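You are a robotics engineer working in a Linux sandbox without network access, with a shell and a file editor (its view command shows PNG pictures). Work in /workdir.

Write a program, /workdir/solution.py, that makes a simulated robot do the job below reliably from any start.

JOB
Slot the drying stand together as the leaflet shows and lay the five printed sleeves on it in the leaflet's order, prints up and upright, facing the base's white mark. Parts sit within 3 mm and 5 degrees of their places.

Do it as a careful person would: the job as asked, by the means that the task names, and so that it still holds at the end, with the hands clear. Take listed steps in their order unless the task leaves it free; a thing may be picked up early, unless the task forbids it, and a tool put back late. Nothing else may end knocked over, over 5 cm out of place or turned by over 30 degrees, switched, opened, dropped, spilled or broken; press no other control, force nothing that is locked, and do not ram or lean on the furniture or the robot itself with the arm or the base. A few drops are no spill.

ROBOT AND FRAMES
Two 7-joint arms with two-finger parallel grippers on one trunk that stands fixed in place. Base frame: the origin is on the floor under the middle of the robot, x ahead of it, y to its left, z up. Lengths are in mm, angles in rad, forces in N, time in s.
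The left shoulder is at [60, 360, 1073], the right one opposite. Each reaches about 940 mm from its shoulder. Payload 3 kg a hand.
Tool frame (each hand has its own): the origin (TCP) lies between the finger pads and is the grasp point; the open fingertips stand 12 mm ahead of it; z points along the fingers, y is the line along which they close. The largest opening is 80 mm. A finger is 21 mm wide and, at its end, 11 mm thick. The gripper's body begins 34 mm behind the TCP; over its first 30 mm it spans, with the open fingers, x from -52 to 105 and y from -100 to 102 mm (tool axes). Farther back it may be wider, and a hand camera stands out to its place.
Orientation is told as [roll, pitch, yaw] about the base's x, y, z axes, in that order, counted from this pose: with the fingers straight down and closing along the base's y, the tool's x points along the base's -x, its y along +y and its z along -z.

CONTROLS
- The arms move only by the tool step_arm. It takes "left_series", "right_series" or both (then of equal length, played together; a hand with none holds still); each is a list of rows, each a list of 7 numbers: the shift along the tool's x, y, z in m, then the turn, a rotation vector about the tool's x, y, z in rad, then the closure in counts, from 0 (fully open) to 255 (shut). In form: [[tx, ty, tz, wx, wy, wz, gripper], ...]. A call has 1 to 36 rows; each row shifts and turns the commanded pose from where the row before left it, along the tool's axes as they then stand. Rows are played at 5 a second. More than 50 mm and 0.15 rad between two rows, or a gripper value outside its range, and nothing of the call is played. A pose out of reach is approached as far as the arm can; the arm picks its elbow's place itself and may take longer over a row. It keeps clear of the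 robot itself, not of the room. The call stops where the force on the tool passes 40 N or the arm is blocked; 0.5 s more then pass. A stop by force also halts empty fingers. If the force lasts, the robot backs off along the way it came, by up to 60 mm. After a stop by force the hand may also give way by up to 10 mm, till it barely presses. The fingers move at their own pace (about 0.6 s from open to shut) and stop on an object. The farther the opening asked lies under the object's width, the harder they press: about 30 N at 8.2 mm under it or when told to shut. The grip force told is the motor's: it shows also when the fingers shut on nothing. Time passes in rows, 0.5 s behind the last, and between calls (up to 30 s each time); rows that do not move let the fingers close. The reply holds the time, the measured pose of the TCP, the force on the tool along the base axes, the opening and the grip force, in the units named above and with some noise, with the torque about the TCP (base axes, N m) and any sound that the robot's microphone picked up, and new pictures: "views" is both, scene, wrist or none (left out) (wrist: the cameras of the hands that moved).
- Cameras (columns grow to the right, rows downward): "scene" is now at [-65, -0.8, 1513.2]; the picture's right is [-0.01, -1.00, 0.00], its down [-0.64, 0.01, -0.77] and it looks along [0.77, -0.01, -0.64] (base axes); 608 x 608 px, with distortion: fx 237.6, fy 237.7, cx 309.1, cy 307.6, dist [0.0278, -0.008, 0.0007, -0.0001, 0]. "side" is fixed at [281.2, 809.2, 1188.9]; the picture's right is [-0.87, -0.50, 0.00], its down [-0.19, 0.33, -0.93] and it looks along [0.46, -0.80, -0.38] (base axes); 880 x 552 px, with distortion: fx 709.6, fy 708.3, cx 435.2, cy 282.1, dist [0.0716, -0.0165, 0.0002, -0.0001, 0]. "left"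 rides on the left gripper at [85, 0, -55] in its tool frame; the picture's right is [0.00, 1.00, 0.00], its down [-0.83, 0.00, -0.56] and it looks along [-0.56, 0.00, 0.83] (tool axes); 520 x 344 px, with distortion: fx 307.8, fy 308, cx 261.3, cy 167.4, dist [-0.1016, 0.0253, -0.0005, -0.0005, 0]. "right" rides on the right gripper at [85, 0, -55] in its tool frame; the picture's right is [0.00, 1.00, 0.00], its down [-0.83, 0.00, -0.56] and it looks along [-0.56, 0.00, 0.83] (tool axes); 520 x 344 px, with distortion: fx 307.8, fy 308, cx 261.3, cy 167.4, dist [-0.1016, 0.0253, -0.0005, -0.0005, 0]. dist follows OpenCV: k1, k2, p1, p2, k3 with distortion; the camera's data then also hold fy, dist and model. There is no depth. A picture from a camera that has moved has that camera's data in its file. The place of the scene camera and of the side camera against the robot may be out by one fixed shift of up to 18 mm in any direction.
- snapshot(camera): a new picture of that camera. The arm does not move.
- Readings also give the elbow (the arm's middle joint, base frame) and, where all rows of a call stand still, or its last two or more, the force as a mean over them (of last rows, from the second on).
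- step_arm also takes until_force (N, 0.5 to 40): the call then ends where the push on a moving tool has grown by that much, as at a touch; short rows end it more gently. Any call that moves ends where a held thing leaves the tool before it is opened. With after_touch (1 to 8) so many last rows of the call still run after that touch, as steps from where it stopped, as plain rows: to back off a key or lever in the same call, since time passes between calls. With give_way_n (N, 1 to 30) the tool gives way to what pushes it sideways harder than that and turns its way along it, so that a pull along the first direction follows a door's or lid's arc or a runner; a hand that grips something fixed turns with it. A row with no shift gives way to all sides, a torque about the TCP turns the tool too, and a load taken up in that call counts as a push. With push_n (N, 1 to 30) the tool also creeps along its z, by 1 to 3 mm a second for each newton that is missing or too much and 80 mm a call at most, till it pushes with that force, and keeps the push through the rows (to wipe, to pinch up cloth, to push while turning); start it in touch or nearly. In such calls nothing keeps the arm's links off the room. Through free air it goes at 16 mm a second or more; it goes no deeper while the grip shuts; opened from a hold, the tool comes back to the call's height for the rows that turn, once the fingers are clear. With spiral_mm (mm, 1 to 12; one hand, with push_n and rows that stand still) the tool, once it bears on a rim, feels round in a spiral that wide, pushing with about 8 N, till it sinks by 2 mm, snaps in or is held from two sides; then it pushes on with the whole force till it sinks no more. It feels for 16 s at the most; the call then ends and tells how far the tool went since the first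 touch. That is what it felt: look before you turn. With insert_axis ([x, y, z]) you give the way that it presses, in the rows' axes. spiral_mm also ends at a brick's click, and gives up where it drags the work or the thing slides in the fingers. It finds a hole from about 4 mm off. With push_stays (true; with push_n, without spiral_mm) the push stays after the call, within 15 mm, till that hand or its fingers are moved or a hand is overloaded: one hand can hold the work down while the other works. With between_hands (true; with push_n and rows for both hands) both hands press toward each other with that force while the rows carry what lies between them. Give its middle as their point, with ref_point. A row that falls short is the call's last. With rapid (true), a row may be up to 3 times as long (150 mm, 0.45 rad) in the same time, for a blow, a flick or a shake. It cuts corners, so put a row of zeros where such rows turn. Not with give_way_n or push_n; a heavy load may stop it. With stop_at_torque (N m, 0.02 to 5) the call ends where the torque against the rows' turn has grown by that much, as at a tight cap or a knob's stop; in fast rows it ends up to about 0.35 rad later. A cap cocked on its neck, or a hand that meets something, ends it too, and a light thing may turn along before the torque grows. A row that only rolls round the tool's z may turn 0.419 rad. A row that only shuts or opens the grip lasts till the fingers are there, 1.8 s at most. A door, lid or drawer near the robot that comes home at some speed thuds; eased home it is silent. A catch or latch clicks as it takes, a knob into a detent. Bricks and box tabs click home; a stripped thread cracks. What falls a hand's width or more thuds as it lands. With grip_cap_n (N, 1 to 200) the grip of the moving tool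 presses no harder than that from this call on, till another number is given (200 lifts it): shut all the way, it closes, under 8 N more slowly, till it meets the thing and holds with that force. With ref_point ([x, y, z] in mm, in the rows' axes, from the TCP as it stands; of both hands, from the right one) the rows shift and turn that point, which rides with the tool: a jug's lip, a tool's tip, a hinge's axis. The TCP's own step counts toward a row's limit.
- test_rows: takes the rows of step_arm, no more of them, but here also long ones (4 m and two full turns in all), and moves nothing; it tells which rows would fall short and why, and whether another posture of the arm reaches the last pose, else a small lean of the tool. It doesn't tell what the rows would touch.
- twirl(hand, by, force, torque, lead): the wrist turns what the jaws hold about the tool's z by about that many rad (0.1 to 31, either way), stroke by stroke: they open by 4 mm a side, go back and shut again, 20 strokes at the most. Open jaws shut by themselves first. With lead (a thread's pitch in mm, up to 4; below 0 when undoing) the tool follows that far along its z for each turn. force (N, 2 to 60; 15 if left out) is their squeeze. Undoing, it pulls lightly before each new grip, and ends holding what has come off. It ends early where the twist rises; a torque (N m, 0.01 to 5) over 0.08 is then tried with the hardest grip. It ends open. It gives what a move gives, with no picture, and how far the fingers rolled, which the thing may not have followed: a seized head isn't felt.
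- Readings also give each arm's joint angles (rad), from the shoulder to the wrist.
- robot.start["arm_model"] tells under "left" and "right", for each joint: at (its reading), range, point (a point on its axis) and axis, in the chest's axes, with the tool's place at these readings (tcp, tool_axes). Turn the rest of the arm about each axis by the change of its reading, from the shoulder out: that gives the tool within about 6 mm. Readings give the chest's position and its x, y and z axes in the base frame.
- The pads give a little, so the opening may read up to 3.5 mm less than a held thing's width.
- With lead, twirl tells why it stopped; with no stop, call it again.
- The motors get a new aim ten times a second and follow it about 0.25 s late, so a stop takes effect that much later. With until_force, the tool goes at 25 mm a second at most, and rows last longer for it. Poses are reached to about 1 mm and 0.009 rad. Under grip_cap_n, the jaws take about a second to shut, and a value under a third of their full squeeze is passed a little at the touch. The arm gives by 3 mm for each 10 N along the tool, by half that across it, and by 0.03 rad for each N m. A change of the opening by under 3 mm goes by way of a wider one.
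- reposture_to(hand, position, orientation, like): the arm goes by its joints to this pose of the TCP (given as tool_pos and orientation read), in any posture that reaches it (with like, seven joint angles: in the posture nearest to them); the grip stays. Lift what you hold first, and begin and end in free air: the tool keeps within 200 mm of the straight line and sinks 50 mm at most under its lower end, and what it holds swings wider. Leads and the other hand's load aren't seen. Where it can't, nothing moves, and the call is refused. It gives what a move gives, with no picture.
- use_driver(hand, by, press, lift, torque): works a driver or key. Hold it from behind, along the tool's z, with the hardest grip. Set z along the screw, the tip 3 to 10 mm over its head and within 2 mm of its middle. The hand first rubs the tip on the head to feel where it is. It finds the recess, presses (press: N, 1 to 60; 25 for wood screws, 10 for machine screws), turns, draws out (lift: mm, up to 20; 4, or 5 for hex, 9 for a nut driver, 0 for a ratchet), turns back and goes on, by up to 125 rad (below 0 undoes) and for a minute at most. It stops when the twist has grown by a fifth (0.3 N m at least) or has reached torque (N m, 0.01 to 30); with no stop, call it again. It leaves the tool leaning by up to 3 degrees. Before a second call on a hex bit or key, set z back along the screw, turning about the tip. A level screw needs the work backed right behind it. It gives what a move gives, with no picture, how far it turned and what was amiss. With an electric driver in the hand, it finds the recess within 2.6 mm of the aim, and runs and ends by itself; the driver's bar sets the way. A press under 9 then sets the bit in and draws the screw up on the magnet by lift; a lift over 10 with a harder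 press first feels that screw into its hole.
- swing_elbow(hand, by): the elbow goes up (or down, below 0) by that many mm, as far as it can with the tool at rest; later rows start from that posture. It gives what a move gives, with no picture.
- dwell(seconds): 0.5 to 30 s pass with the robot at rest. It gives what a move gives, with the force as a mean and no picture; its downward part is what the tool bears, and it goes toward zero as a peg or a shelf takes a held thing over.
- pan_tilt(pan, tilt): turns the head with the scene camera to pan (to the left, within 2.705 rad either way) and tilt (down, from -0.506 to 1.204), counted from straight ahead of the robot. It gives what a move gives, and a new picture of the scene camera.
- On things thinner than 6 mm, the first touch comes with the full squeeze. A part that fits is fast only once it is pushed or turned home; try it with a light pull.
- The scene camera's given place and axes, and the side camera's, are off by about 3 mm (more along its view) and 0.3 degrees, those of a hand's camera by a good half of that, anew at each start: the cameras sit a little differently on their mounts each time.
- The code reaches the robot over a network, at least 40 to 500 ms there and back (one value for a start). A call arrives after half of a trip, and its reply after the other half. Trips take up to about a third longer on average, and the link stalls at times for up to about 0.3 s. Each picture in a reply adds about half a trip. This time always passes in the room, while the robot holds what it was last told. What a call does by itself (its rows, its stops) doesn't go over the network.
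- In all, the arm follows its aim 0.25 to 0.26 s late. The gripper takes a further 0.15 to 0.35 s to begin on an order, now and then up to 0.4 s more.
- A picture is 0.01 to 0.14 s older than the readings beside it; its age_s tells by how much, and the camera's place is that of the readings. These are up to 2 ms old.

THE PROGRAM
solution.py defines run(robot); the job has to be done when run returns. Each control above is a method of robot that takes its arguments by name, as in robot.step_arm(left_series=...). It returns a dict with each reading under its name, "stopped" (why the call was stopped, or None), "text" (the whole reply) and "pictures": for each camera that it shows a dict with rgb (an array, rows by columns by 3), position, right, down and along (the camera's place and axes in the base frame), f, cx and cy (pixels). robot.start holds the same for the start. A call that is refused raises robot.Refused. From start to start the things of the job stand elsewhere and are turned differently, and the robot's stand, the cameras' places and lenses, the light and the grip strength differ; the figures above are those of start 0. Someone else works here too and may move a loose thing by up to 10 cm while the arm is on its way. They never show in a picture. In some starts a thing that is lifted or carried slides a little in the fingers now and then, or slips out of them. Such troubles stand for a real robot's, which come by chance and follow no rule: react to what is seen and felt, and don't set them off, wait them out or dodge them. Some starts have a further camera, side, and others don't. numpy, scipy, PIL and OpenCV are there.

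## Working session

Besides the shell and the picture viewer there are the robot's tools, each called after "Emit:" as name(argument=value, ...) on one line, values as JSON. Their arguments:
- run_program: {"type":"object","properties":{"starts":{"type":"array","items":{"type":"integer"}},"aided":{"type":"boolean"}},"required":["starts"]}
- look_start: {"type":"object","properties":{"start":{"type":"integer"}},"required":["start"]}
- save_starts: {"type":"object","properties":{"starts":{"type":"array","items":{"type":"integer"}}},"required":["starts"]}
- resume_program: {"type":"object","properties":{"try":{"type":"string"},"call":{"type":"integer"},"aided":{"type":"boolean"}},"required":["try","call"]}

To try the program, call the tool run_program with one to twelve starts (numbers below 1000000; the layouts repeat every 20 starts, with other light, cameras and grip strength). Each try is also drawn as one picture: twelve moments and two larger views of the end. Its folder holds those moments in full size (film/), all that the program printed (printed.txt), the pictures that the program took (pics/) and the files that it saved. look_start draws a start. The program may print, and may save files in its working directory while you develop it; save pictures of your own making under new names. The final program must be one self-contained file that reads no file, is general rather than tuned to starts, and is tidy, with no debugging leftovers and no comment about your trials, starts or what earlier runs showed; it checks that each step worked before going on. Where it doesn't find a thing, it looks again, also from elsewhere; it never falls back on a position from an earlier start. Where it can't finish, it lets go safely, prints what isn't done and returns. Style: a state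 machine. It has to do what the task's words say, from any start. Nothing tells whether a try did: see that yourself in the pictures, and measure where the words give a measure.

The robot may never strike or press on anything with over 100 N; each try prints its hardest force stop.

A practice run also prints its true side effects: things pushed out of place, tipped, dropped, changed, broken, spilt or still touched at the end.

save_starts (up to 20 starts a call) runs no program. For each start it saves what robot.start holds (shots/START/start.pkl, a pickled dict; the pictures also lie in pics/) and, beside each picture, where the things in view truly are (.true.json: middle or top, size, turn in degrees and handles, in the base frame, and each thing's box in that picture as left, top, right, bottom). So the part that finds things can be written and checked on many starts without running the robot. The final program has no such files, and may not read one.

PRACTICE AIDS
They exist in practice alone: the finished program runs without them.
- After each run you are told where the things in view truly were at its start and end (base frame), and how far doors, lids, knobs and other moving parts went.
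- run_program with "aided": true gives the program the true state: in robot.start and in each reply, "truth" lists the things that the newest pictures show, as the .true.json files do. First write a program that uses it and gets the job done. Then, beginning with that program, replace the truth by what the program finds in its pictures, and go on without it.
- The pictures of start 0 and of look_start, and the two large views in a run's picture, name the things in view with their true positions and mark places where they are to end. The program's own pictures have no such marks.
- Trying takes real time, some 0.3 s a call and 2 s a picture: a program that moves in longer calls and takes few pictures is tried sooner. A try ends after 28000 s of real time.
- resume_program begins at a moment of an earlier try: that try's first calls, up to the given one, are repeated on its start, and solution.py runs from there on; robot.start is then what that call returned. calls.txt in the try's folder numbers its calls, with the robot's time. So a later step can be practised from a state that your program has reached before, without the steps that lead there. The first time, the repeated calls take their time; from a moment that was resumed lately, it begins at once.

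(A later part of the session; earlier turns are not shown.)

Emit:
run_program(starts=[141,142,143,144,145,146,147,148,149,150], aided=false)

```text
start 141: the program ran to its end; ended at 679 s after 439 calls; force stops 0; side effects: none; picture: runs/026_start141/film.png
truly, at the start (base frame, mm): stand base middle [459.0, 39.0, 753.0], turned -91.0 degrees; cross bearer middle [462.0, 324.0, 772.0], turned 0.0 degrees; cross bearer middle [462.0, 288.0, 772.0], turned 0.0 degrees; cross bearer middle [462.0, 252.0, 772.0], turned 0.0 degrees; toothed rail middle [462.0, 396.0, 776.0], turned 0.0 degrees; side guard middle [462.0, 468.0, 776.0], turned 0.0 degrees; toothed rail middle [462.0, 360.0, 776.0], turned 0.0 degrees; side guard middle [462.0, 432.0, 776.0], turned 0.0 degrees; orange printed sleeve middle [528.0, -263.0, 759.0], turned -90.0 degrees; green printed sleeve middle [324.0, -263.0, 759.0], turned -90.0 degrees; purple printed sleeve middle [596.0, -263.0, 759.0], turned -90.0 degrees; red printed sleeve middle [460.0, -263.0, 759.0], turned -90.0 degrees; blue printed sleeve middle [392.0, -263.0, 759.0], turned -90.0 degrees; slat board middle [462.0, 360.0, 749.0], turned -90.0 degrees; sleeve board middle [460.0, -263.0, 749.0], turned -90.0 degrees; leaflet middle [798.0, 75.0, 873.0], turned -92.0 degrees
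truly, at the end (base frame, mm): stand base middle [457.0, 41.0, 753.0], turned -92.0 degrees; cross bearer middle [357.0, 44.0, 779.0], turned -92.0 degrees; cross bearer middle [457.0, 41.0, 779.0], turned -92.0 degrees; cross bearer middle [557.0, 38.0, 779.0], turned -92.0 degrees; toothed rail middle [454.0, -29.0, 803.0], turned -2.0 degrees; side guard middle [452.0, -92.0, 803.0], turned -2.0 degrees; toothed rail middle [459.0, 111.0, 803.0], turned -2.0 degrees; side guard middle [461.0, 174.0, 803.0], turned -2.0 degrees; orange printed sleeve middle [360.0, 43.0, 821.0], turned -92.0 degrees; green printed sleeve middle [410.0, 43.0, 821.0], turned -92.0 degrees; purple printed sleeve middle [460.0, 40.0, 821.0], turned -92.0 degrees; red printed sleeve middle [510.0, 40.0, 821.0], turned -92.0 degrees; blue printed sleeve middle [560.0, 36.0, 821.0], turned -92.0 degrees; slat board middle [462.0, 360.0, 749.0], turned -90.0 degrees; sleeve board middle [460.0, -263.0, 749.0], turned -90.0 degrees
all done

start 142: the program ran to its end; ended at 715 s after 440 calls; force stops 0; side effects: none; picture: runs/026_start142/film.png
truly, at the start (base frame, mm): stand base middle [503.0, 105.0, 753.0], turned -90.0 degrees; cross bearer middle [522.0, 373.0, 772.0], turned -2.0 degrees; cross bearer middle [521.0, 337.0, 772.0], turned -2.0 degrees; cross bearer middle [519.0, 301.0, 772.0], turned -2.0 degrees; toothed rail middle [525.0, 445.0, 776.0], turned -2.0 degrees; side guard middle [527.0, 517.0, 776.0], turned -2.0 degrees; toothed rail middle [523.0, 409.0, 776.0], turned -2.0 degrees; side guard middle [526.0, 481.0, 776.0], turned -2.0 degrees; orange printed sleeve middle [600.0, -211.0, 759.0], turned -95.0 degrees;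 green printed sleeve middle [397.0, -193.0, 759.0], turned -95.0 degrees; purple printed sleeve middle [668.0, -217.0, 759.0], turned -95.0 degrees; red printed sleeve middle [532.0, -205.0, 759.0], turned -95.0 degrees; blue printed sleeve middle [465.0, -199.0, 759.0], turned -95.0 degrees; slat board middle [523.0, 409.0, 749.0], turned -92.0 degrees; sleeve board middle [532.0, -205.0, 749.0], turned -95.0 degrees; leaflet middle [840.0, 79.0, 873.0], turned -88.0 degrees
truly, at the end (base frame, mm): stand base middle [502.0, 104.0, 753.0], turned -90.0 degrees; cross bearer middle [402.0, 103.0, 779.0], turned -89.0 degrees; cross bearer middle [502.0, 104.0, 779.0], turned -89.0 degrees; cross bearer middle [602.0, 105.0, 779.0], turned -89.0 degrees; toothed rail middle [502.0, 34.0, 803.0], turned 0.0 degrees; side guard middle [504.0, -29.0, 803.0], turned 1.0 degrees; toothed rail middle [501.0, 174.0, 803.0], turned 1.0 degrees; side guard middle [501.0, 237.0, 803.0], turned 0.0 degrees; orange printed sleeve middle [405.0, 102.0, 821.0], turned -90.0 degrees; green printed sleeve middle [455.0, 103.0, 821.0], turned -90.0 degrees; purple printed sleeve middle [505.0, 104.0, 821.0], turned -90.0 degrees; red printed sleeve middle [555.0, 104.0, 821.0], turned -90.0 degrees; blue printed sleeve middle [605.0, 105.0, 821.0], turned -90.0 degrees; slat board middle [523.0, 409.0, 749.0], turned -92.0 degrees; sleeve board middle [532.0, -205.0, 749.0], turned -95.0 degrees
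all done

start 143: the program ran to its end; ended at 737 s after 459 calls; force stops 0; side effects: none; picture: runs/026_start143/film.png
truly, at the start (base frame, mm): stand base middle [598.0, -50.0, 753.0], turned -91.0 degrees; cross bearer middle [621.0, 224.0, 772.0], turned 0.0 degrees; cross bearer middle [621.0, 188.0, 772.0], turned 0.0 degrees; cross bearer middle [620.0, 152.0, 772.0], turned 0.0 degrees; toothed rail middle [621.0, 296.0, 776.0], turned 0.0 degrees; side guard middle [621.0, 368.0, 776.0], turned 0.0 degrees; toothed rail middle [621.0, 260.0, 776.0], turned 0.0 degrees; side guard middle [621.0, 332.0, 776.0], turned 0.0 degrees; orange printed sleeve middle [682.0, -378.0, 759.0], turned -87.0 degrees; green printed sleeve middle [478.0, -390.0, 759.0], turned -87.0 degrees; purple printed sleeve middle [750.0, -375.0, 759.0], turned -87.0 degrees; red printed sleeve middle [614.0, -382.0, 759.0], turned -87.0 degrees; blue printed sleeve middle [546.0, -386.0, 759.0], turned -87.0 degrees; sleeve board middle [614.0, -382.0, 749.0], turned -87.0 degrees; slat board middle [621.0, 260.0, 749.0], turned -90.0 degrees; leaflet middle [928.0, -23.0, 873.0], turned -92.0 degrees
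truly, at the end (base frame, mm): stand base middle [598.0, -50.0, 753.0], turned -91.0 degrees; cross bearer middle [498.0, -49.0, 779.0], turned -91.0 degrees; cross bearer middle [598.0, -50.0, 779.0], turned -91.0 degrees; cross bearer middle [698.0, -52.0, 779.0], turned -91.0 degrees; toothed rail middle [596.0, -120.0, 803.0], turned -1.0 degrees; side guard middle [596.0, -183.0, 803.0], turned 179.0 degrees; toothed rail middle [599.0, 20.0, 803.0], turned -1.0 degrees; side guard middle [600.0, 83.0, 803.0], turned -1.0 degrees; orange printed sleeve middle [501.0, -49.0, 821.0], turned -91.0 degrees; green printed sleeve middle [551.0, -50.0, 821.0], turned -91.0 degrees; purple printed sleeve middle [601.0, -51.0, 821.0], turned -91.0 degrees; red printed sleeve middle [651.0, -53.0, 821.0], turned -91.0 degrees; blue printed sleeve middle [701.0, -53.0, 821.0], turned -91.0 degrees; sleeve board middle [614.0, -382.0, 749.0], turned -87.0 degrees
carry: the guard has left the fingers
all done

start 144: the program ran to its end; ended at 732 s after 477 calls; force stops 0; side effects: none; picture: runs/026_start144/film.png
truly, at the start (base frame, mm): stand base middle [671.0, 104.0, 753.0], turned -88.0 degrees; cross bearer middle [677.0, 369.0, 772.0], turned 0.0 degrees; cross bearer middle [677.0, 333.0, 772.0], turned 0.0 degrees; cross bearer middle [677.0, 297.0, 772.0], turned 0.0 degrees; toothed rail middle [676.0, 441.0, 776.0], turned 0.0 degrees; side guard middle [676.0, 512.0, 776.0], turned 0.0 degrees; toothed rail middle [676.0, 405.0, 776.0], turned 0.0 degrees; side guard middle [676.0, 476.0, 776.0], turned 0.0 degrees; orange printed sleeve middle [725.0, -235.0, 759.0], turned -90.0 degrees; green printed sleeve middle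 [521.0, -235.0, 759.0], turned -90.0 degrees; purple printed sleeve middle [793.0, -235.0, 759.0], turned -90.0 degrees; red printed sleeve middle [657.0, -235.0, 759.0], turned -90.0 degrees; blue printed sleeve middle [589.0, -235.0, 759.0], turned -90.0 degrees; slat board middle [676.0, 405.0, 749.0], turned -90.0 degrees; sleeve board middle [657.0, -235.0, 749.0], turned -90.0 degrees; leaflet middle [974.0, 76.0, 873.0], turned -86.0 degrees
truly, at the end (base frame, mm): stand base middle [670.0, 105.0, 753.0], turned -87.0 degrees; cross bearer middle [570.0, 100.0, 779.0], turned -87.0 degrees; cross bearer middle [670.0, 104.0, 779.0], turned -87.0 degrees; cross bearer middle [770.0, 109.0, 779.0], turned -87.0 degrees; toothed rail middle [673.0, 34.0, 803.0], turned 3.0 degrees; side guard middle [677.0, -28.0, 803.0], turned 3.0 degrees; toothed rail middle [667.0, 174.0, 803.0], turned 3.0 degrees; side guard middle [664.0, 237.0, 803.0], turned 3.0 degrees; orange printed sleeve middle [574.0, 99.0, 821.0], turned -87.0 degrees; green printed sleeve middle [624.0, 101.0, 821.0], turned -87.0 degrees; purple printed sleeve middle [674.0, 104.0, 821.0], turned -87.0 degrees; red printed sleeve middle [724.0, 106.0, 821.0], turned -87.0 degrees; blue printed sleeve middle [774.0, 108.0, 821.0], turned -87.0 degrees
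seat: the bearer does not go in
pick: the green has left the fingers
all done

start 145: the program ran to its end; ended at 685 s after 436 calls; force stops 0; side effects: none; picture: runs/026_start145/film.png
truly, at the start (base frame, mm): stand base middle [486.0, 113.0, 753.0], turned -90.0 degrees; cross bearer middle [462.0, 374.0, 772.0], turned 0.0 degrees; cross bearer middle [462.0, 338.0, 772.0], turned 0.0 degrees; cross bearer middle [462.0, 302.0, 772.0], turned 0.0 degrees; toothed rail middle [462.0, 446.0, 776.0], turned 0.0 degrees; side guard middle [462.0, 518.0, 776.0], turned 0.0 degrees; toothed rail middle [462.0, 410.0, 776.0], turned 0.0 degrees; side guard middle [462.0, 482.0, 776.0], turned 0.0 degrees; orange printed sleeve middle [537.0, -221.0, 759.0], turned -88.0 degrees; green printed sleeve middle [333.0, -228.0, 759.0], turned -88.0 degrees; purple printed sleeve middle [605.0, -218.0, 759.0], turned -88.0 degrees; red printed sleeve middle [469.0, -223.0, 759.0], turned -88.0 degrees; blue printed sleeve middle [401.0, -226.0, 759.0], turned -88.0 degrees; slat board middle [462.0, 410.0, 749.0], turned -90.0 degrees; sleeve board middle [469.0, -223.0, 749.0], turned -88.0 degrees; leaflet middle [788.0, 82.0, 873.0], turned -90.0 degrees
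truly, at the end (base frame, mm): stand base middle [486.0, 112.0, 753.0], turned -90.0 degrees; cross bearer middle [386.0, 111.0, 779.0], turned -90.0 degrees; cross bearer middle [486.0, 112.0, 779.0], turned -90.0 degrees; cross bearer middle [586.0, 112.0, 779.0], turned -90.0 degrees; toothed rail middle [486.0, 41.0, 803.0], turned 0.0 degrees; side guard middle [486.0, -22.0, 803.0], turned 0.0 degrees; toothed rail middle [486.0, 181.0, 803.0], turned 0.0 degrees; side guard middle [486.0, 244.0, 803.0], turned 0.0 degrees; orange printed sleeve middle [389.0, 110.0, 821.0], turned -90.0 degrees; green printed sleeve middle [439.0, 110.0, 821.0], turned -90.0 degrees; purple printed sleeve middle [489.0, 110.0, 821.0], turned -90.0 degrees; red printed sleeve middle [539.0, 111.0, 821.0], turned -90.0 degrees; blue printed sleeve middle [589.0, 111.0, 821.0], turned -90.0 degrees; slat board middle [462.0, 410.0, 749.0], turned -90.0 degrees; sleeve board middle [469.0, -223.0, 749.0], turned -88.0 degrees
all done

start 146: the program ran to its end; ended at 757 s after 505 calls; force stops 0; side effects: none; picture: runs/026_start146/film.png
truly, at the start (base frame, mm): stand base middle [687.0, -1.0, 753.0], turned -92.0 degrees; cross bearer middle [672.0, 277.0, 772.0], turned 3.0 degrees; cross bearer middle [674.0, 241.0, 772.0], turned 3.0 degrees; cross bearer middle [676.0, 205.0, 772.0], turned 3.0 degrees; toothed rail middle [667.0, 349.0, 776.0], turned 3.0 degrees; side guard middle [663.0, 421.0, 776.0], turned 3.0 degrees; toothed rail middle [669.0, 313.0, 776.0], turned 3.0 degrees; side guard middle [665.0, 385.0, 776.0], turned 3.0 degrees; orange printed sleeve middle [722.0, -339.0, 759.0], turned -92.0 degrees; green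 printed sleeve middle [518.0, -333.0, 759.0], turned -92.0 degrees; purple printed sleeve middle [790.0, -341.0, 759.0], turned -92.0 degrees; red printed sleeve middle [654.0, -337.0, 759.0], turned -92.0 degrees; blue printed sleeve middle [586.0, -335.0, 759.0], turned -92.0 degrees; slat board middle [669.0, 313.0, 749.0], turned -87.0 degrees; sleeve board middle [654.0, -337.0, 749.0], turned -92.0 degrees
truly, at the end (base frame, mm): stand base middle [687.0, -1.0, 753.0], turned -92.0 degrees; cross bearer middle [588.0, 3.0, 779.0], turned -92.0 degrees; cross bearer middle [688.0, -2.0, 779.0], turned -92.0 degrees; cross bearer middle [787.0, -6.0, 779.0], turned -92.0 degrees; toothed rail middle [685.0, -72.0, 803.0], turned -2.0 degrees; side guard middle [682.0, -135.0, 803.0], turned -2.0 degrees; toothed rail middle [690.0, 69.0, 803.0], turned -2.0 degrees; side guard middle [693.0, 131.0, 803.0], turned 178.0 degrees; orange printed sleeve middle [591.0, 3.0, 821.0], turned -92.0 degrees; green printed sleeve middle [641.0, 0.0, 821.0], turned -92.0 degrees; purple printed sleeve middle [691.0, -3.0, 821.0], turned -92.0 degrees; red printed sleeve middle [741.0, -5.0, 821.0], turned -92.0 degrees; blue printed sleeve middle [791.0, -8.0, 821.0], turned -92.0 degrees
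carry: the guard has left the fingers
carry: the green has left the fingers
all done

start 147: the program ran to its end; ended at 782 s after 452 calls; force stops 0; side effects: none; picture: runs/026_start147/film.png
truly, at the start (base frame, mm): stand base middle [589.0, -63.0, 753.0], turned -91.0 degrees; cross bearer middle [578.0, 226.0, 772.0], turned 1.0 degrees; cross bearer middle [579.0, 190.0, 772.0], turned 1.0 degrees; cross bearer middle [579.0, 154.0, 772.0], turned 1.0 degrees; toothed rail middle [577.0, 298.0, 776.0], turned 1.0 degrees; side guard middle [577.0, 370.0, 776.0], turned 1.0 degrees; toothed rail middle [578.0, 262.0, 776.0], turned 1.0 degrees; side guard middle [577.0, 334.0, 776.0], turned 1.0 degrees; orange printed sleeve middle [632.0, -363.0, 759.0], turned -89.0 degrees; green printed sleeve middle [428.0, -365.0, 759.0], turned -89.0 degrees; purple printed sleeve middle [700.0, -363.0, 759.0], turned -89.0 degrees; red printed sleeve middle [564.0, -364.0, 759.0], turned -89.0 degrees; blue printed sleeve middle [496.0, -365.0, 759.0], turned -89.0 degrees; slat board middle [578.0, 262.0, 749.0], turned -89.0 degrees; sleeve board middle [564.0, -364.0, 749.0], turned -89.0 degrees
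truly, at the end (base frame, mm): stand base middle [589.0, -62.0, 753.0], turned -91.0 degrees; cross bearer middle [489.0, -61.0, 779.0], turned -91.0 degrees; cross bearer middle [589.0, -63.0, 779.0], turned -91.0 degrees; cross bearer middle [689.0, -65.0, 779.0], turned -91.0 degrees; toothed rail middle [587.0, -133.0, 803.0], turned -1.0 degrees; side guard middle [586.0, -196.0, 803.0], turned -1.0 degrees; toothed rail middle [590.0, 7.0, 803.0], turned -1.0 degrees; side guard middle [591.0, 70.0, 803.0], turned -1.0 degrees; orange printed sleeve middle [492.0, -61.0, 821.0], turned -91.0 degrees; green printed sleeve middle [542.0, -63.0, 821.0], turned -91.0 degrees; purple printed sleeve middle [592.0, -63.0, 821.0], turned -91.0 degrees; red printed sleeve middle [642.0, -65.0, 821.0], turned -91.0 degrees; blue printed sleeve middle [692.0, -66.0, 821.0], turned -91.0 degrees; sleeve board middle [564.0, -364.0, 749.0], turned -89.0 degrees; slat board middle [578.0, 262.0, 749.0], turned -89.0 degrees
pick: the purple has left the fingers
all done

start 148: the program ran to its end; ended at 847 s after 454 calls; force stops 0; side effects: none; picture: runs/026_start148/film.png
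truly, at the start (base frame, mm): stand base middle [564.0, -60.0, 753.0], turned -93.0 degrees; cross bearer middle [562.0, 224.0, 772.0], turned 0.0 degrees; cross bearer middle [562.0, 188.0, 772.0], turned 0.0 degrees; cross bearer middle [562.0, 152.0, 772.0], turned 0.0 degrees; toothed rail middle [562.0, 296.0, 776.0], turned 0.0 degrees; side guard middle [562.0, 368.0, 776.0], turned 0.0 degrees; toothed rail middle [562.0, 260.0, 776.0], turned 0.0 degrees; side guard middle [562.0, 332.0, 776.0], turned 0.0 degrees; orange printed sleeve middle [654.0, -372.0, 759.0], turned -92.0 degrees; green printed sleeve middle [450.0, -364.0, 759.0], turned -92.0 degrees; purple printed sleeve middle [722.0, -374.0, 759.0], turned -92.0 degrees; red printed sleeve middle [586.0, -369.0, 759.0], turned -92.0 degrees; blue printed sleeve middle [518.0, -367.0, 759.0], turned -92.0 degrees; sleeve board middle [586.0, -369.0, 749.0], turned -92.0 degrees; slat board middle [562.0, 260.0, 749.0], turned -90.0 degrees
truly, at the end (base frame, mm): stand base middle [564.0, -60.0, 753.0], turned -93.0 degrees; cross bearer middle [464.0, -56.0, 779.0], turned -93.0 degrees; cross bearer middle [564.0, -60.0, 779.0], turned -93.0 degrees; cross bearer middle [664.0, -65.0, 779.0], turned -93.0 degrees; toothed rail middle [560.0, -130.0, 803.0], turned -3.0 degrees; side guard middle [557.0, -193.0, 803.0], turned -3.0 degrees; toothed rail middle [567.0, 10.0, 803.0], turned -3.0 degrees; side guard middle [571.0, 73.0, 803.0], turned -3.0 degrees; orange printed sleeve middle [467.0, -57.0, 821.0], turned -93.0 degrees; green printed sleeve middle [517.0, -58.0, 821.0], turned -93.0 degrees; purple printed sleeve middle [567.0, -61.0, 821.0], turned -93.0 degrees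; red printed sleeve middle [617.0, -63.0, 821.0], turned -93.0 degrees; blue printed sleeve middle [667.0, -66.0, 821.0], turned -93.0 degrees; sleeve board middle [586.0, -369.0, 749.0], turned -92.0 degrees; slat board middle [562.0, 260.0, 749.0], turned -90.0 degrees
carry: the right arm has not arrived: stopped in row 10 (left hand): the held thing left the tool; the commanded pose is now the measured one
all done

start 149: the program ran to its end; ended at 826 s after 437 calls; force stops 0; side effects: none; picture: runs/026_start149/film.png
truly, at the start (base frame, mm): stand base middle [497.0, -46.0, 753.0], turned -86.0 degrees; cross bearer middle [512.0, 224.0, 772.0], turned 0.0 degrees; cross bearer middle [512.0, 188.0, 772.0], turned 0.0 degrees; cross bearer middle [512.0, 152.0, 772.0], turned 0.0 degrees; toothed rail middle [512.0, 296.0, 776.0], turned 0.0 degrees; side guard middle [512.0, 368.0, 776.0], turned 0.0 degrees; toothed rail middle [512.0, 260.0, 776.0], turned 0.0 degrees; side guard middle [512.0, 332.0, 776.0], turned 0.0 degrees; orange printed sleeve middle [592.0, -386.0, 759.0], turned -92.0 degrees; green printed sleeve middle [388.0, -378.0, 759.0], turned -92.0 degrees; purple printed sleeve middle [660.0, -389.0, 759.0], turned -92.0 degrees; red printed sleeve middle [524.0, -384.0, 759.0], turned -92.0 degrees; blue printed sleeve middle [456.0, -381.0, 759.0], turned -92.0 degrees; sleeve board middle [524.0, -384.0, 749.0], turned -92.0 degrees; slat board middle [512.0, 260.0, 749.0], turned -90.0 degrees; leaflet middle [824.0, -37.0, 873.0], turned -87.0 degrees
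truly, at the end (base frame, mm): stand base middle [497.0, -46.0, 753.0], turned -86.0 degrees; cross bearer middle [397.0, -52.0, 779.0], turned -86.0 degrees; cross bearer middle [497.0, -45.0, 779.0], turned -86.0 degrees; cross bearer middle [596.0, -39.0, 779.0], turned -86.0 degrees; toothed rail middle [501.0, -115.0, 803.0], turned 4.0 degrees; side guard middle [506.0, -178.0, 803.0], turned 4.0 degrees; toothed rail middle [492.0, 24.0, 803.0], turned 4.0 degrees; side guard middle [487.0, 87.0, 803.0], turned 4.0 degrees; orange printed sleeve middle [400.0, -53.0, 821.0], turned -86.0 degrees; green printed sleeve middle [450.0, -48.0, 821.0], turned -86.0 degrees; purple printed sleeve middle [500.0, -46.0, 821.0], turned -86.0 degrees; red printed sleeve middle [550.0, -42.0, 821.0], turned -86.0 degrees; blue printed sleeve middle [600.0, -39.0, 821.0], turned -86.0 degrees; sleeve board middle [524.0, -384.0, 749.0], turned -92.0 degrees; slat board middle [512.0, 260.0, 749.0], turned -90.0 degrees; green t-shirt middle [548.0, 588.0, 766.0]
all done

start 150: the program ran to its end; ended at 674 s after 447 calls; force stops 0; side effects: none; picture: runs/026_start150/film.png
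truly, at the start (base frame, mm): stand base middle [594.0, 147.0, 753.0], turned -92.0 degrees; cross bearer middle [603.0, 422.0, 772.0], turned -1.0 degrees; cross bearer middle [602.0, 386.0, 772.0], turned -1.0 degrees; cross bearer middle [602.0, 350.0, 772.0], turned -1.0 degrees; toothed rail middle [604.0, 494.0, 776.0], turned -1.0 degrees; side guard middle [605.0, 566.0, 776.0], turned -1.0 degrees; toothed rail middle [603.0, 458.0, 776.0], turned -1.0 degrees; side guard middle [604.0, 530.0, 776.0], turned -1.0 degrees; orange printed sleeve middle [702.0, -181.0, 759.0], turned -95.0 degrees; green printed sleeve middle [499.0, -162.0, 759.0], turned -95.0 degrees; purple printed sleeve middle [770.0, -188.0, 759.0], turned -95.0 degrees; red printed sleeve middle [634.0, -175.0, 759.0], turned -95.0 degrees; blue printed sleeve middle [566.0, -169.0, 759.0], turned -95.0 degrees; slat board middle [603.0, 458.0, 749.0], turned -91.0 degrees; sleeve board middle [634.0, -175.0, 749.0], turned -95.0 degrees
truly, at the end (base frame, mm): stand base middle [595.0, 147.0, 753.0], turned -92.0 degrees; cross bearer middle [495.0, 150.0, 779.0], turned -91.0 degrees; cross bearer middle [595.0, 147.0, 779.0], turned -91.0 degrees; cross bearer middle [695.0, 144.0, 779.0], turned -91.0 degrees; toothed rail middle [594.0, 77.0, 803.0], turned -2.0 degrees; side guard middle [592.0, 13.0, 803.0], turned -2.0 degrees; toothed rail middle [597.0, 216.0, 803.0], turned -2.0 degrees; side guard middle [599.0, 279.0, 803.0], turned -2.0 degrees; orange printed sleeve middle [499.0, 148.0, 821.0], turned -91.0 degrees; green printed sleeve middle [549.0, 147.0, 821.0], turned -91.0 degrees; purple printed sleeve middle [599.0, 146.0, 821.0], turned -91.0 degrees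; red printed sleeve middle [649.0, 145.0, 821.0], turned -91.0 degrees; blue printed sleeve middle [699.0, 144.0, 821.0], turned -91.0 degrees; slat board middle [603.0, 458.0, 749.0], turned -91.0 degrees
all done
```

```bash
cd /workdir && ls runs/026_start144 | grep -v "^d0" ; cat dev/ok.py; grep -n "does not go in" -B22 -A32 runs/026_start144/log.txt | cut -c1-330
```

```text
calls.txt
film
film.png
log.txt
pics
printed.txt
solution.py
# ok.py <<< "truly, at the end" lines : errors of the parts against the base
import sys,re,numpy as np
for l in sys.stdin:
    if 'at the end' not in l: continue
    T=[(m[0].strip(),np.array(eval(m[1])),float(m[2])) for m in re.findall(r'(?:: |; )([a-z ]+) middle (\[[^\]]*\]), turned (-?[\d.]+)',l)]
    b=[t for t in T if t[0]=='stand base'][0]; 
    P=[t for t in T if t[0] in('cross bearer','toothed rail','side guard') or 'printed' in t[0]]
    best=None
    for yaw in b[2]+np.arange(-.5,.51,.05):
        a=np.radians(yaw); R=np.array([[np.cos(a),np.sin(a),0],[-np.sin(a),np.cos(a),0],[0,0,1]]); E=[]
        for n,c,y in P:
            q=R@(c-[*b[1][:2],0])
            G={'cross bearer':[(0,y_,779) for y_ in(-100,0,100)],'toothed rail':[(x,0,803) for x in(-70,70)],'side guard':[(x,0,803) for x in(-133,133)]}.get(n) or [(0,103-50*'blue red purple green orange'.split().index(n.split()[0]),821)]
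            E.append(min(np.linalg.norm(q-g) for g in G))
        s=sum(e*e for e,p in zip(E,P) if 'printed' not in p[0])
        if best is None or s<best[0]: best=(s,E)
    print(len(P),'parts, worst %.1f'%max(best[1]),np.round(best[1],1))
76-     #72 left n=4 to [677.2 295.7 810.7] err [ 0.3  0.1 -0.4] [-0.16 -0.05 -0.07] F[-0.3, -0.3, -0.6] open 8.5 g28.8    
77-CARRY bearer call=72 t=117.6 wall=93
78-     #73 left n=15 to [771.1 108.1 870.1] err [ 0.2 -0.1 -1. ] [0.16 0.24 0.3 ] F[0.1, 0.0, -0.5] open 8.5 g29.0    
79-     #74 left n=1 to [771.1 108.1 834.2] err [-0.2  1.4 -0.7] [-0.17 -0.01 -0.16] F[0.5, -0.4, -2.4] open 8.5 g29.1    
80-     #76 right n=12 to [613.9 -49.1 984.7] err [-0.5  0.  -0.7] [-0.1   0.25  0.02] F[0.0, -0.1, 0.0] open 79.9 g0.1    
81-ALIGN bearer call=76 t=125.8 wall=100
82-     #77 right n=1 to [613.4 -49.1 984. ] err [-0.1 -0.2  0.1] [ 0.08 -0.08 -0.  ] F[0.3, 0.3, -0.3] open 79.9 g0.1    
83-     #78 left n=1 to [771.  108.9 833.8] err [-0.2  0.3  0.4] [-0.07 -0.   -0.07] F[-0.2, 0.6, -0.6] open 8.5 g28.7    
84-     best_fit bearer 11 [('(770.9,109.0,796.7|-87.6,0.6)', 0.86), ('(770.9,109.2,797.3|-87.6,0.6)', 0.84), ('(770.9,109.1,797.3|-87.6,0.6)', 0.84)]
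85-     best_fit bearer 5 [('(771.1,109.2,797.2|-87.5,0.8)', 0.84), ('(771.0,112.5,797.2|-87.6,0.8)', 0.54), ('(771.2,105.8,797.2|-87.6,0.8)', 0.54)]
86-   held bearer moved [-0.07 0.29 0.06|0.79 0.27 0.12] 0.84 [[0.88, 213.22], [0.85, 63.11]]
87-     best_fit stand 1 [('(671.0,103.6,767.2|-87.4,0.0)', 0.97)]
88-   stand (671.0,103.6,767.2|-87.4,0.0) 0.97
89-SEAT bearer call=78 t=127.5 wall=103
90-     #79 left n=6 to [771.1 108.2 808.2] err [ 0.3 -0.5  0. ] [-0.02  0.01 -0.04] F[1.2, 0.2, 0.1] open 8.5 g28.9 {'until_force': 5}   
91-     #80 left n=1 to [771.1 108.2 807.2] err [ 0.5 -0.4 -0.7] [ 0.04  0.01 -0.04] F[1.2, 0.0, -1.7] open 8.5 g28.8    
92-     #81 left n=1 to [771.1 108.2 807.2] err [ 0.3 -0.7  0. ] [-0.02  0.01 -0.04] F[-0.3, 0.3, -1.1] open 8.5 g29.4    
93-   over [0.69 0.27 14.54|-0.01 -0.02 -0.04]
94-     #82 left n=6 to [771.1 108.2 790.2] err [ 0.4 -0.5  9.4] [-0.02  0.12 -0.04] F[0.4, -0.1, 0.5] open 8.5 g28.6 {'until_force': 8} stopped in row 6 (left hand): the force on the tool changed by as much as was asked; the commanded pose now lies on the row's line, as far along as the tool got  
95-   before spiral [0.49 0.31 6.94|-0.13 -0.02 -0.04]
96-     #83 left n=3 to [771.5 107.7 799.6] err [-1.7  1.5 -0.3] [-0.24 -1.21  0.01] F[0.5, 0.9, 0.2] open 8.5 g28.8 {'push_n': 10, 'spiral_mm': 2.5, 'insert_axis': [0.004999979166692829, 0.015999117351021285, 0.9998595043566475]} stopped in row 3 (left hand): it sank and bears again, or is held from two sides; the commanded pos
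97-   down [-0.89 -0.55 6.65|1.08 -0.31 -0.04]
98:   SETBACK seat: the bearer does not go in
99-RECOVER bearer call=83 t=141.6 wall=115
100-     #84 right n=3 to [613.4 -49.1 984. ] err [-0.1 -0.1  0.1] [ 0. -0.  0.] F[0.6, -0.2, -0.6] open 79.9 g0.1    
101-     #85 right n=4 to [ 603.6  -59.  1016.1] err [-1.7 -0.3 -1.3] [ 0.08 -0.08  0.  ] F[-0.6, -0.3, -1.2] open 79.9 g0.1    
102-     #86 left n=3 to [769.8 109.2 829.3] err [-0.4  0.5  0. ] [ 0.06  0.   -0.  ] F[0.6, 0.3, -0.6] open 8.5 g28.8    
103-     #87 right n=11 to [ 320. -380. 1080.] err [2.6 1.3 1.9] [ 0.11 -0.29 -0.11] F[0.4, -0.1, -0.1] open 79.9 g0.0    
104-CARRY bearer call=87 t=148.2 wall=120
105-     #88 left n=4 to [771.1 108.2 834.2] err [0.2 0.4 0.2] [-0.13 -0.11 -0.16] F[-0.3, -0.3, -1.7] open 8.5 g28.6    
106-   test_rows right hand would fall short: row 2 (row 2: the arm would meet the other arm; short by 34.0 mm and 0.07 rad; no clear posture reaches the last pose from here; it does with the tool turned by [0.244, 0.
107-     #91 right n=13 to [659.7 -84.5 984.7] err [-4.8  0.4 -7.3] [-0.11  0.42  0.24] F[0.8, 0.5, -0.4] open 79.9 g0.2    
108-ALIGN bearer call=91 t=153.7 wall=125
109-     #92 right n=1 to [654.9 -84.1 977.4] err [-0.  -0.1  0.4] [-0.   -0.12 -0.05] F[-0.7, -0.4, -0.5] open 79.9 g0.1    
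110-     #93 left n=1 to [771.1 108.2 834.2] err [0.2 0.9 0.6] [-0.12 -0.16 -0.03] F[0.7, -0.1, -0.9] open 8.5 g29.0    
111-     best_fit bearer 11 [('(771.4,109.4,791.5|-87.4,0.4)', 0.89), ('(771.4,109.4,791.5|-87.4,0.4)', 0.88), ('(771.4,109.3,791.6|-87.5,0.4)', 0.88)]
112-     best_fit bearer 5 [('(771.6,109.6,791.4|-87.4,0.5)', 0.87), ('(771.5,112.5,791.5|-87.4,0.5)', 0.54), ('(771.7,105.8,791.4|-87.4,0.5)', 0.53)]
113-   held bearer moved [-0.66 0.43 -6.41|0.17 0.54 0.10] 0.87 [[0.89, 235.38], [0.93, 62.74]]
114-     best_fit stand 1 [('(670.3,104.5,767.2|-87.3,0.0)', 0.87)]
115-   stand (670.3,104.5,767.2|-87.3,0.0) 0.87
116-SEAT bearer call=93 t=155.3 wall=128
117-     #94 left n=4 to [770.1 109.1 814.6] err [-0.1  0.1  0. ] [-0.1  -0.28 -0.13] F[0.4, -0.4, -0.5] open 8.5 g29.2 {'until_force': 5}   
118-     #95 left n=1 to [770.1 109.1 813.6] err [-0.2  0.1  0.8] [-0.1  -0.28 -0.13] F[-0.4, 0.1, -0.7] open 8.5 g29.1    
119-     #96 left n=1 to [770.1 109.1 813.6] err [-0.2 -1.2 -0.3] [-0.12  0.24 -0.14] F[0.6, 0.5, -0.7] open 8.5 g29.0    
120-     #97 left n=1 to [770.1 109.1 813.6] err [-0.1 -0.2 -0.6] [0.39 0.26 0.38] F[-0.4, 0.3, 0.3] open 8.5 g29.3    
121-     #98 left n=1 to [770.1 109.1 813.6] err [-0.4 -0.  -0.1] [-0.12  0.24 -0.14] F[0.1, 0.3, -0.8] open 8.5 g28.6    
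122-   over [0.07 -0.58 14.43|-0.24 -0.11 -0.14]
123-     #99 left n=6 to [770.1 109.1 796.6] err [0.6 0.1 2.6] [ 0.13 -0.27 -0.13] F[-1.3, 0.0, 3.8] open 8.5 g29.0 {'until_force': 8}   
124-   down [-0.16 0.82 0.13|0.27 0.12 -0.13]
125-     #100 left n=3 to [770.3 109.1 797.3] err [ 0.4  0.1 -0.1] [ 0.09 -0.19 -0.09] F[-0.7, -0.4, 0.6] open 15.2 g0.1    
126-     #101 left n=3 to [770.6 109.5 822.3] err [-1.2  0.3 -1.1] [ 0.09 -0.19 -0.09] F[0.1, 0.7, -0.9] open 15.2 g0.0    
127-CHECK bearer call=101 t=165.3 wall=135
128-     #102 left n=3 to [770.1 109.6 906.8] err [ 0.3  1.2 -0.2] [ 0.04  0.12 -0.06] F[-0.3, 0.9, -0.4] open 79.9 g0.1    
129-     #103 right n=1 to [654.9 -84.1 977.4] err [-0.1 -0.4  0.4] [-0.   -0.12 -0.05] F[-0.3, 0.5, 0.5] open 79.9 g0.0    
130-     #104 left n=1 to [770.4 110.8 906.6] err [ 0.  -0.2 -0.1] [-0.    0.11 -0.  ] F[-0.9, -0.8, -0.1] open 79.9 g0.0    
```

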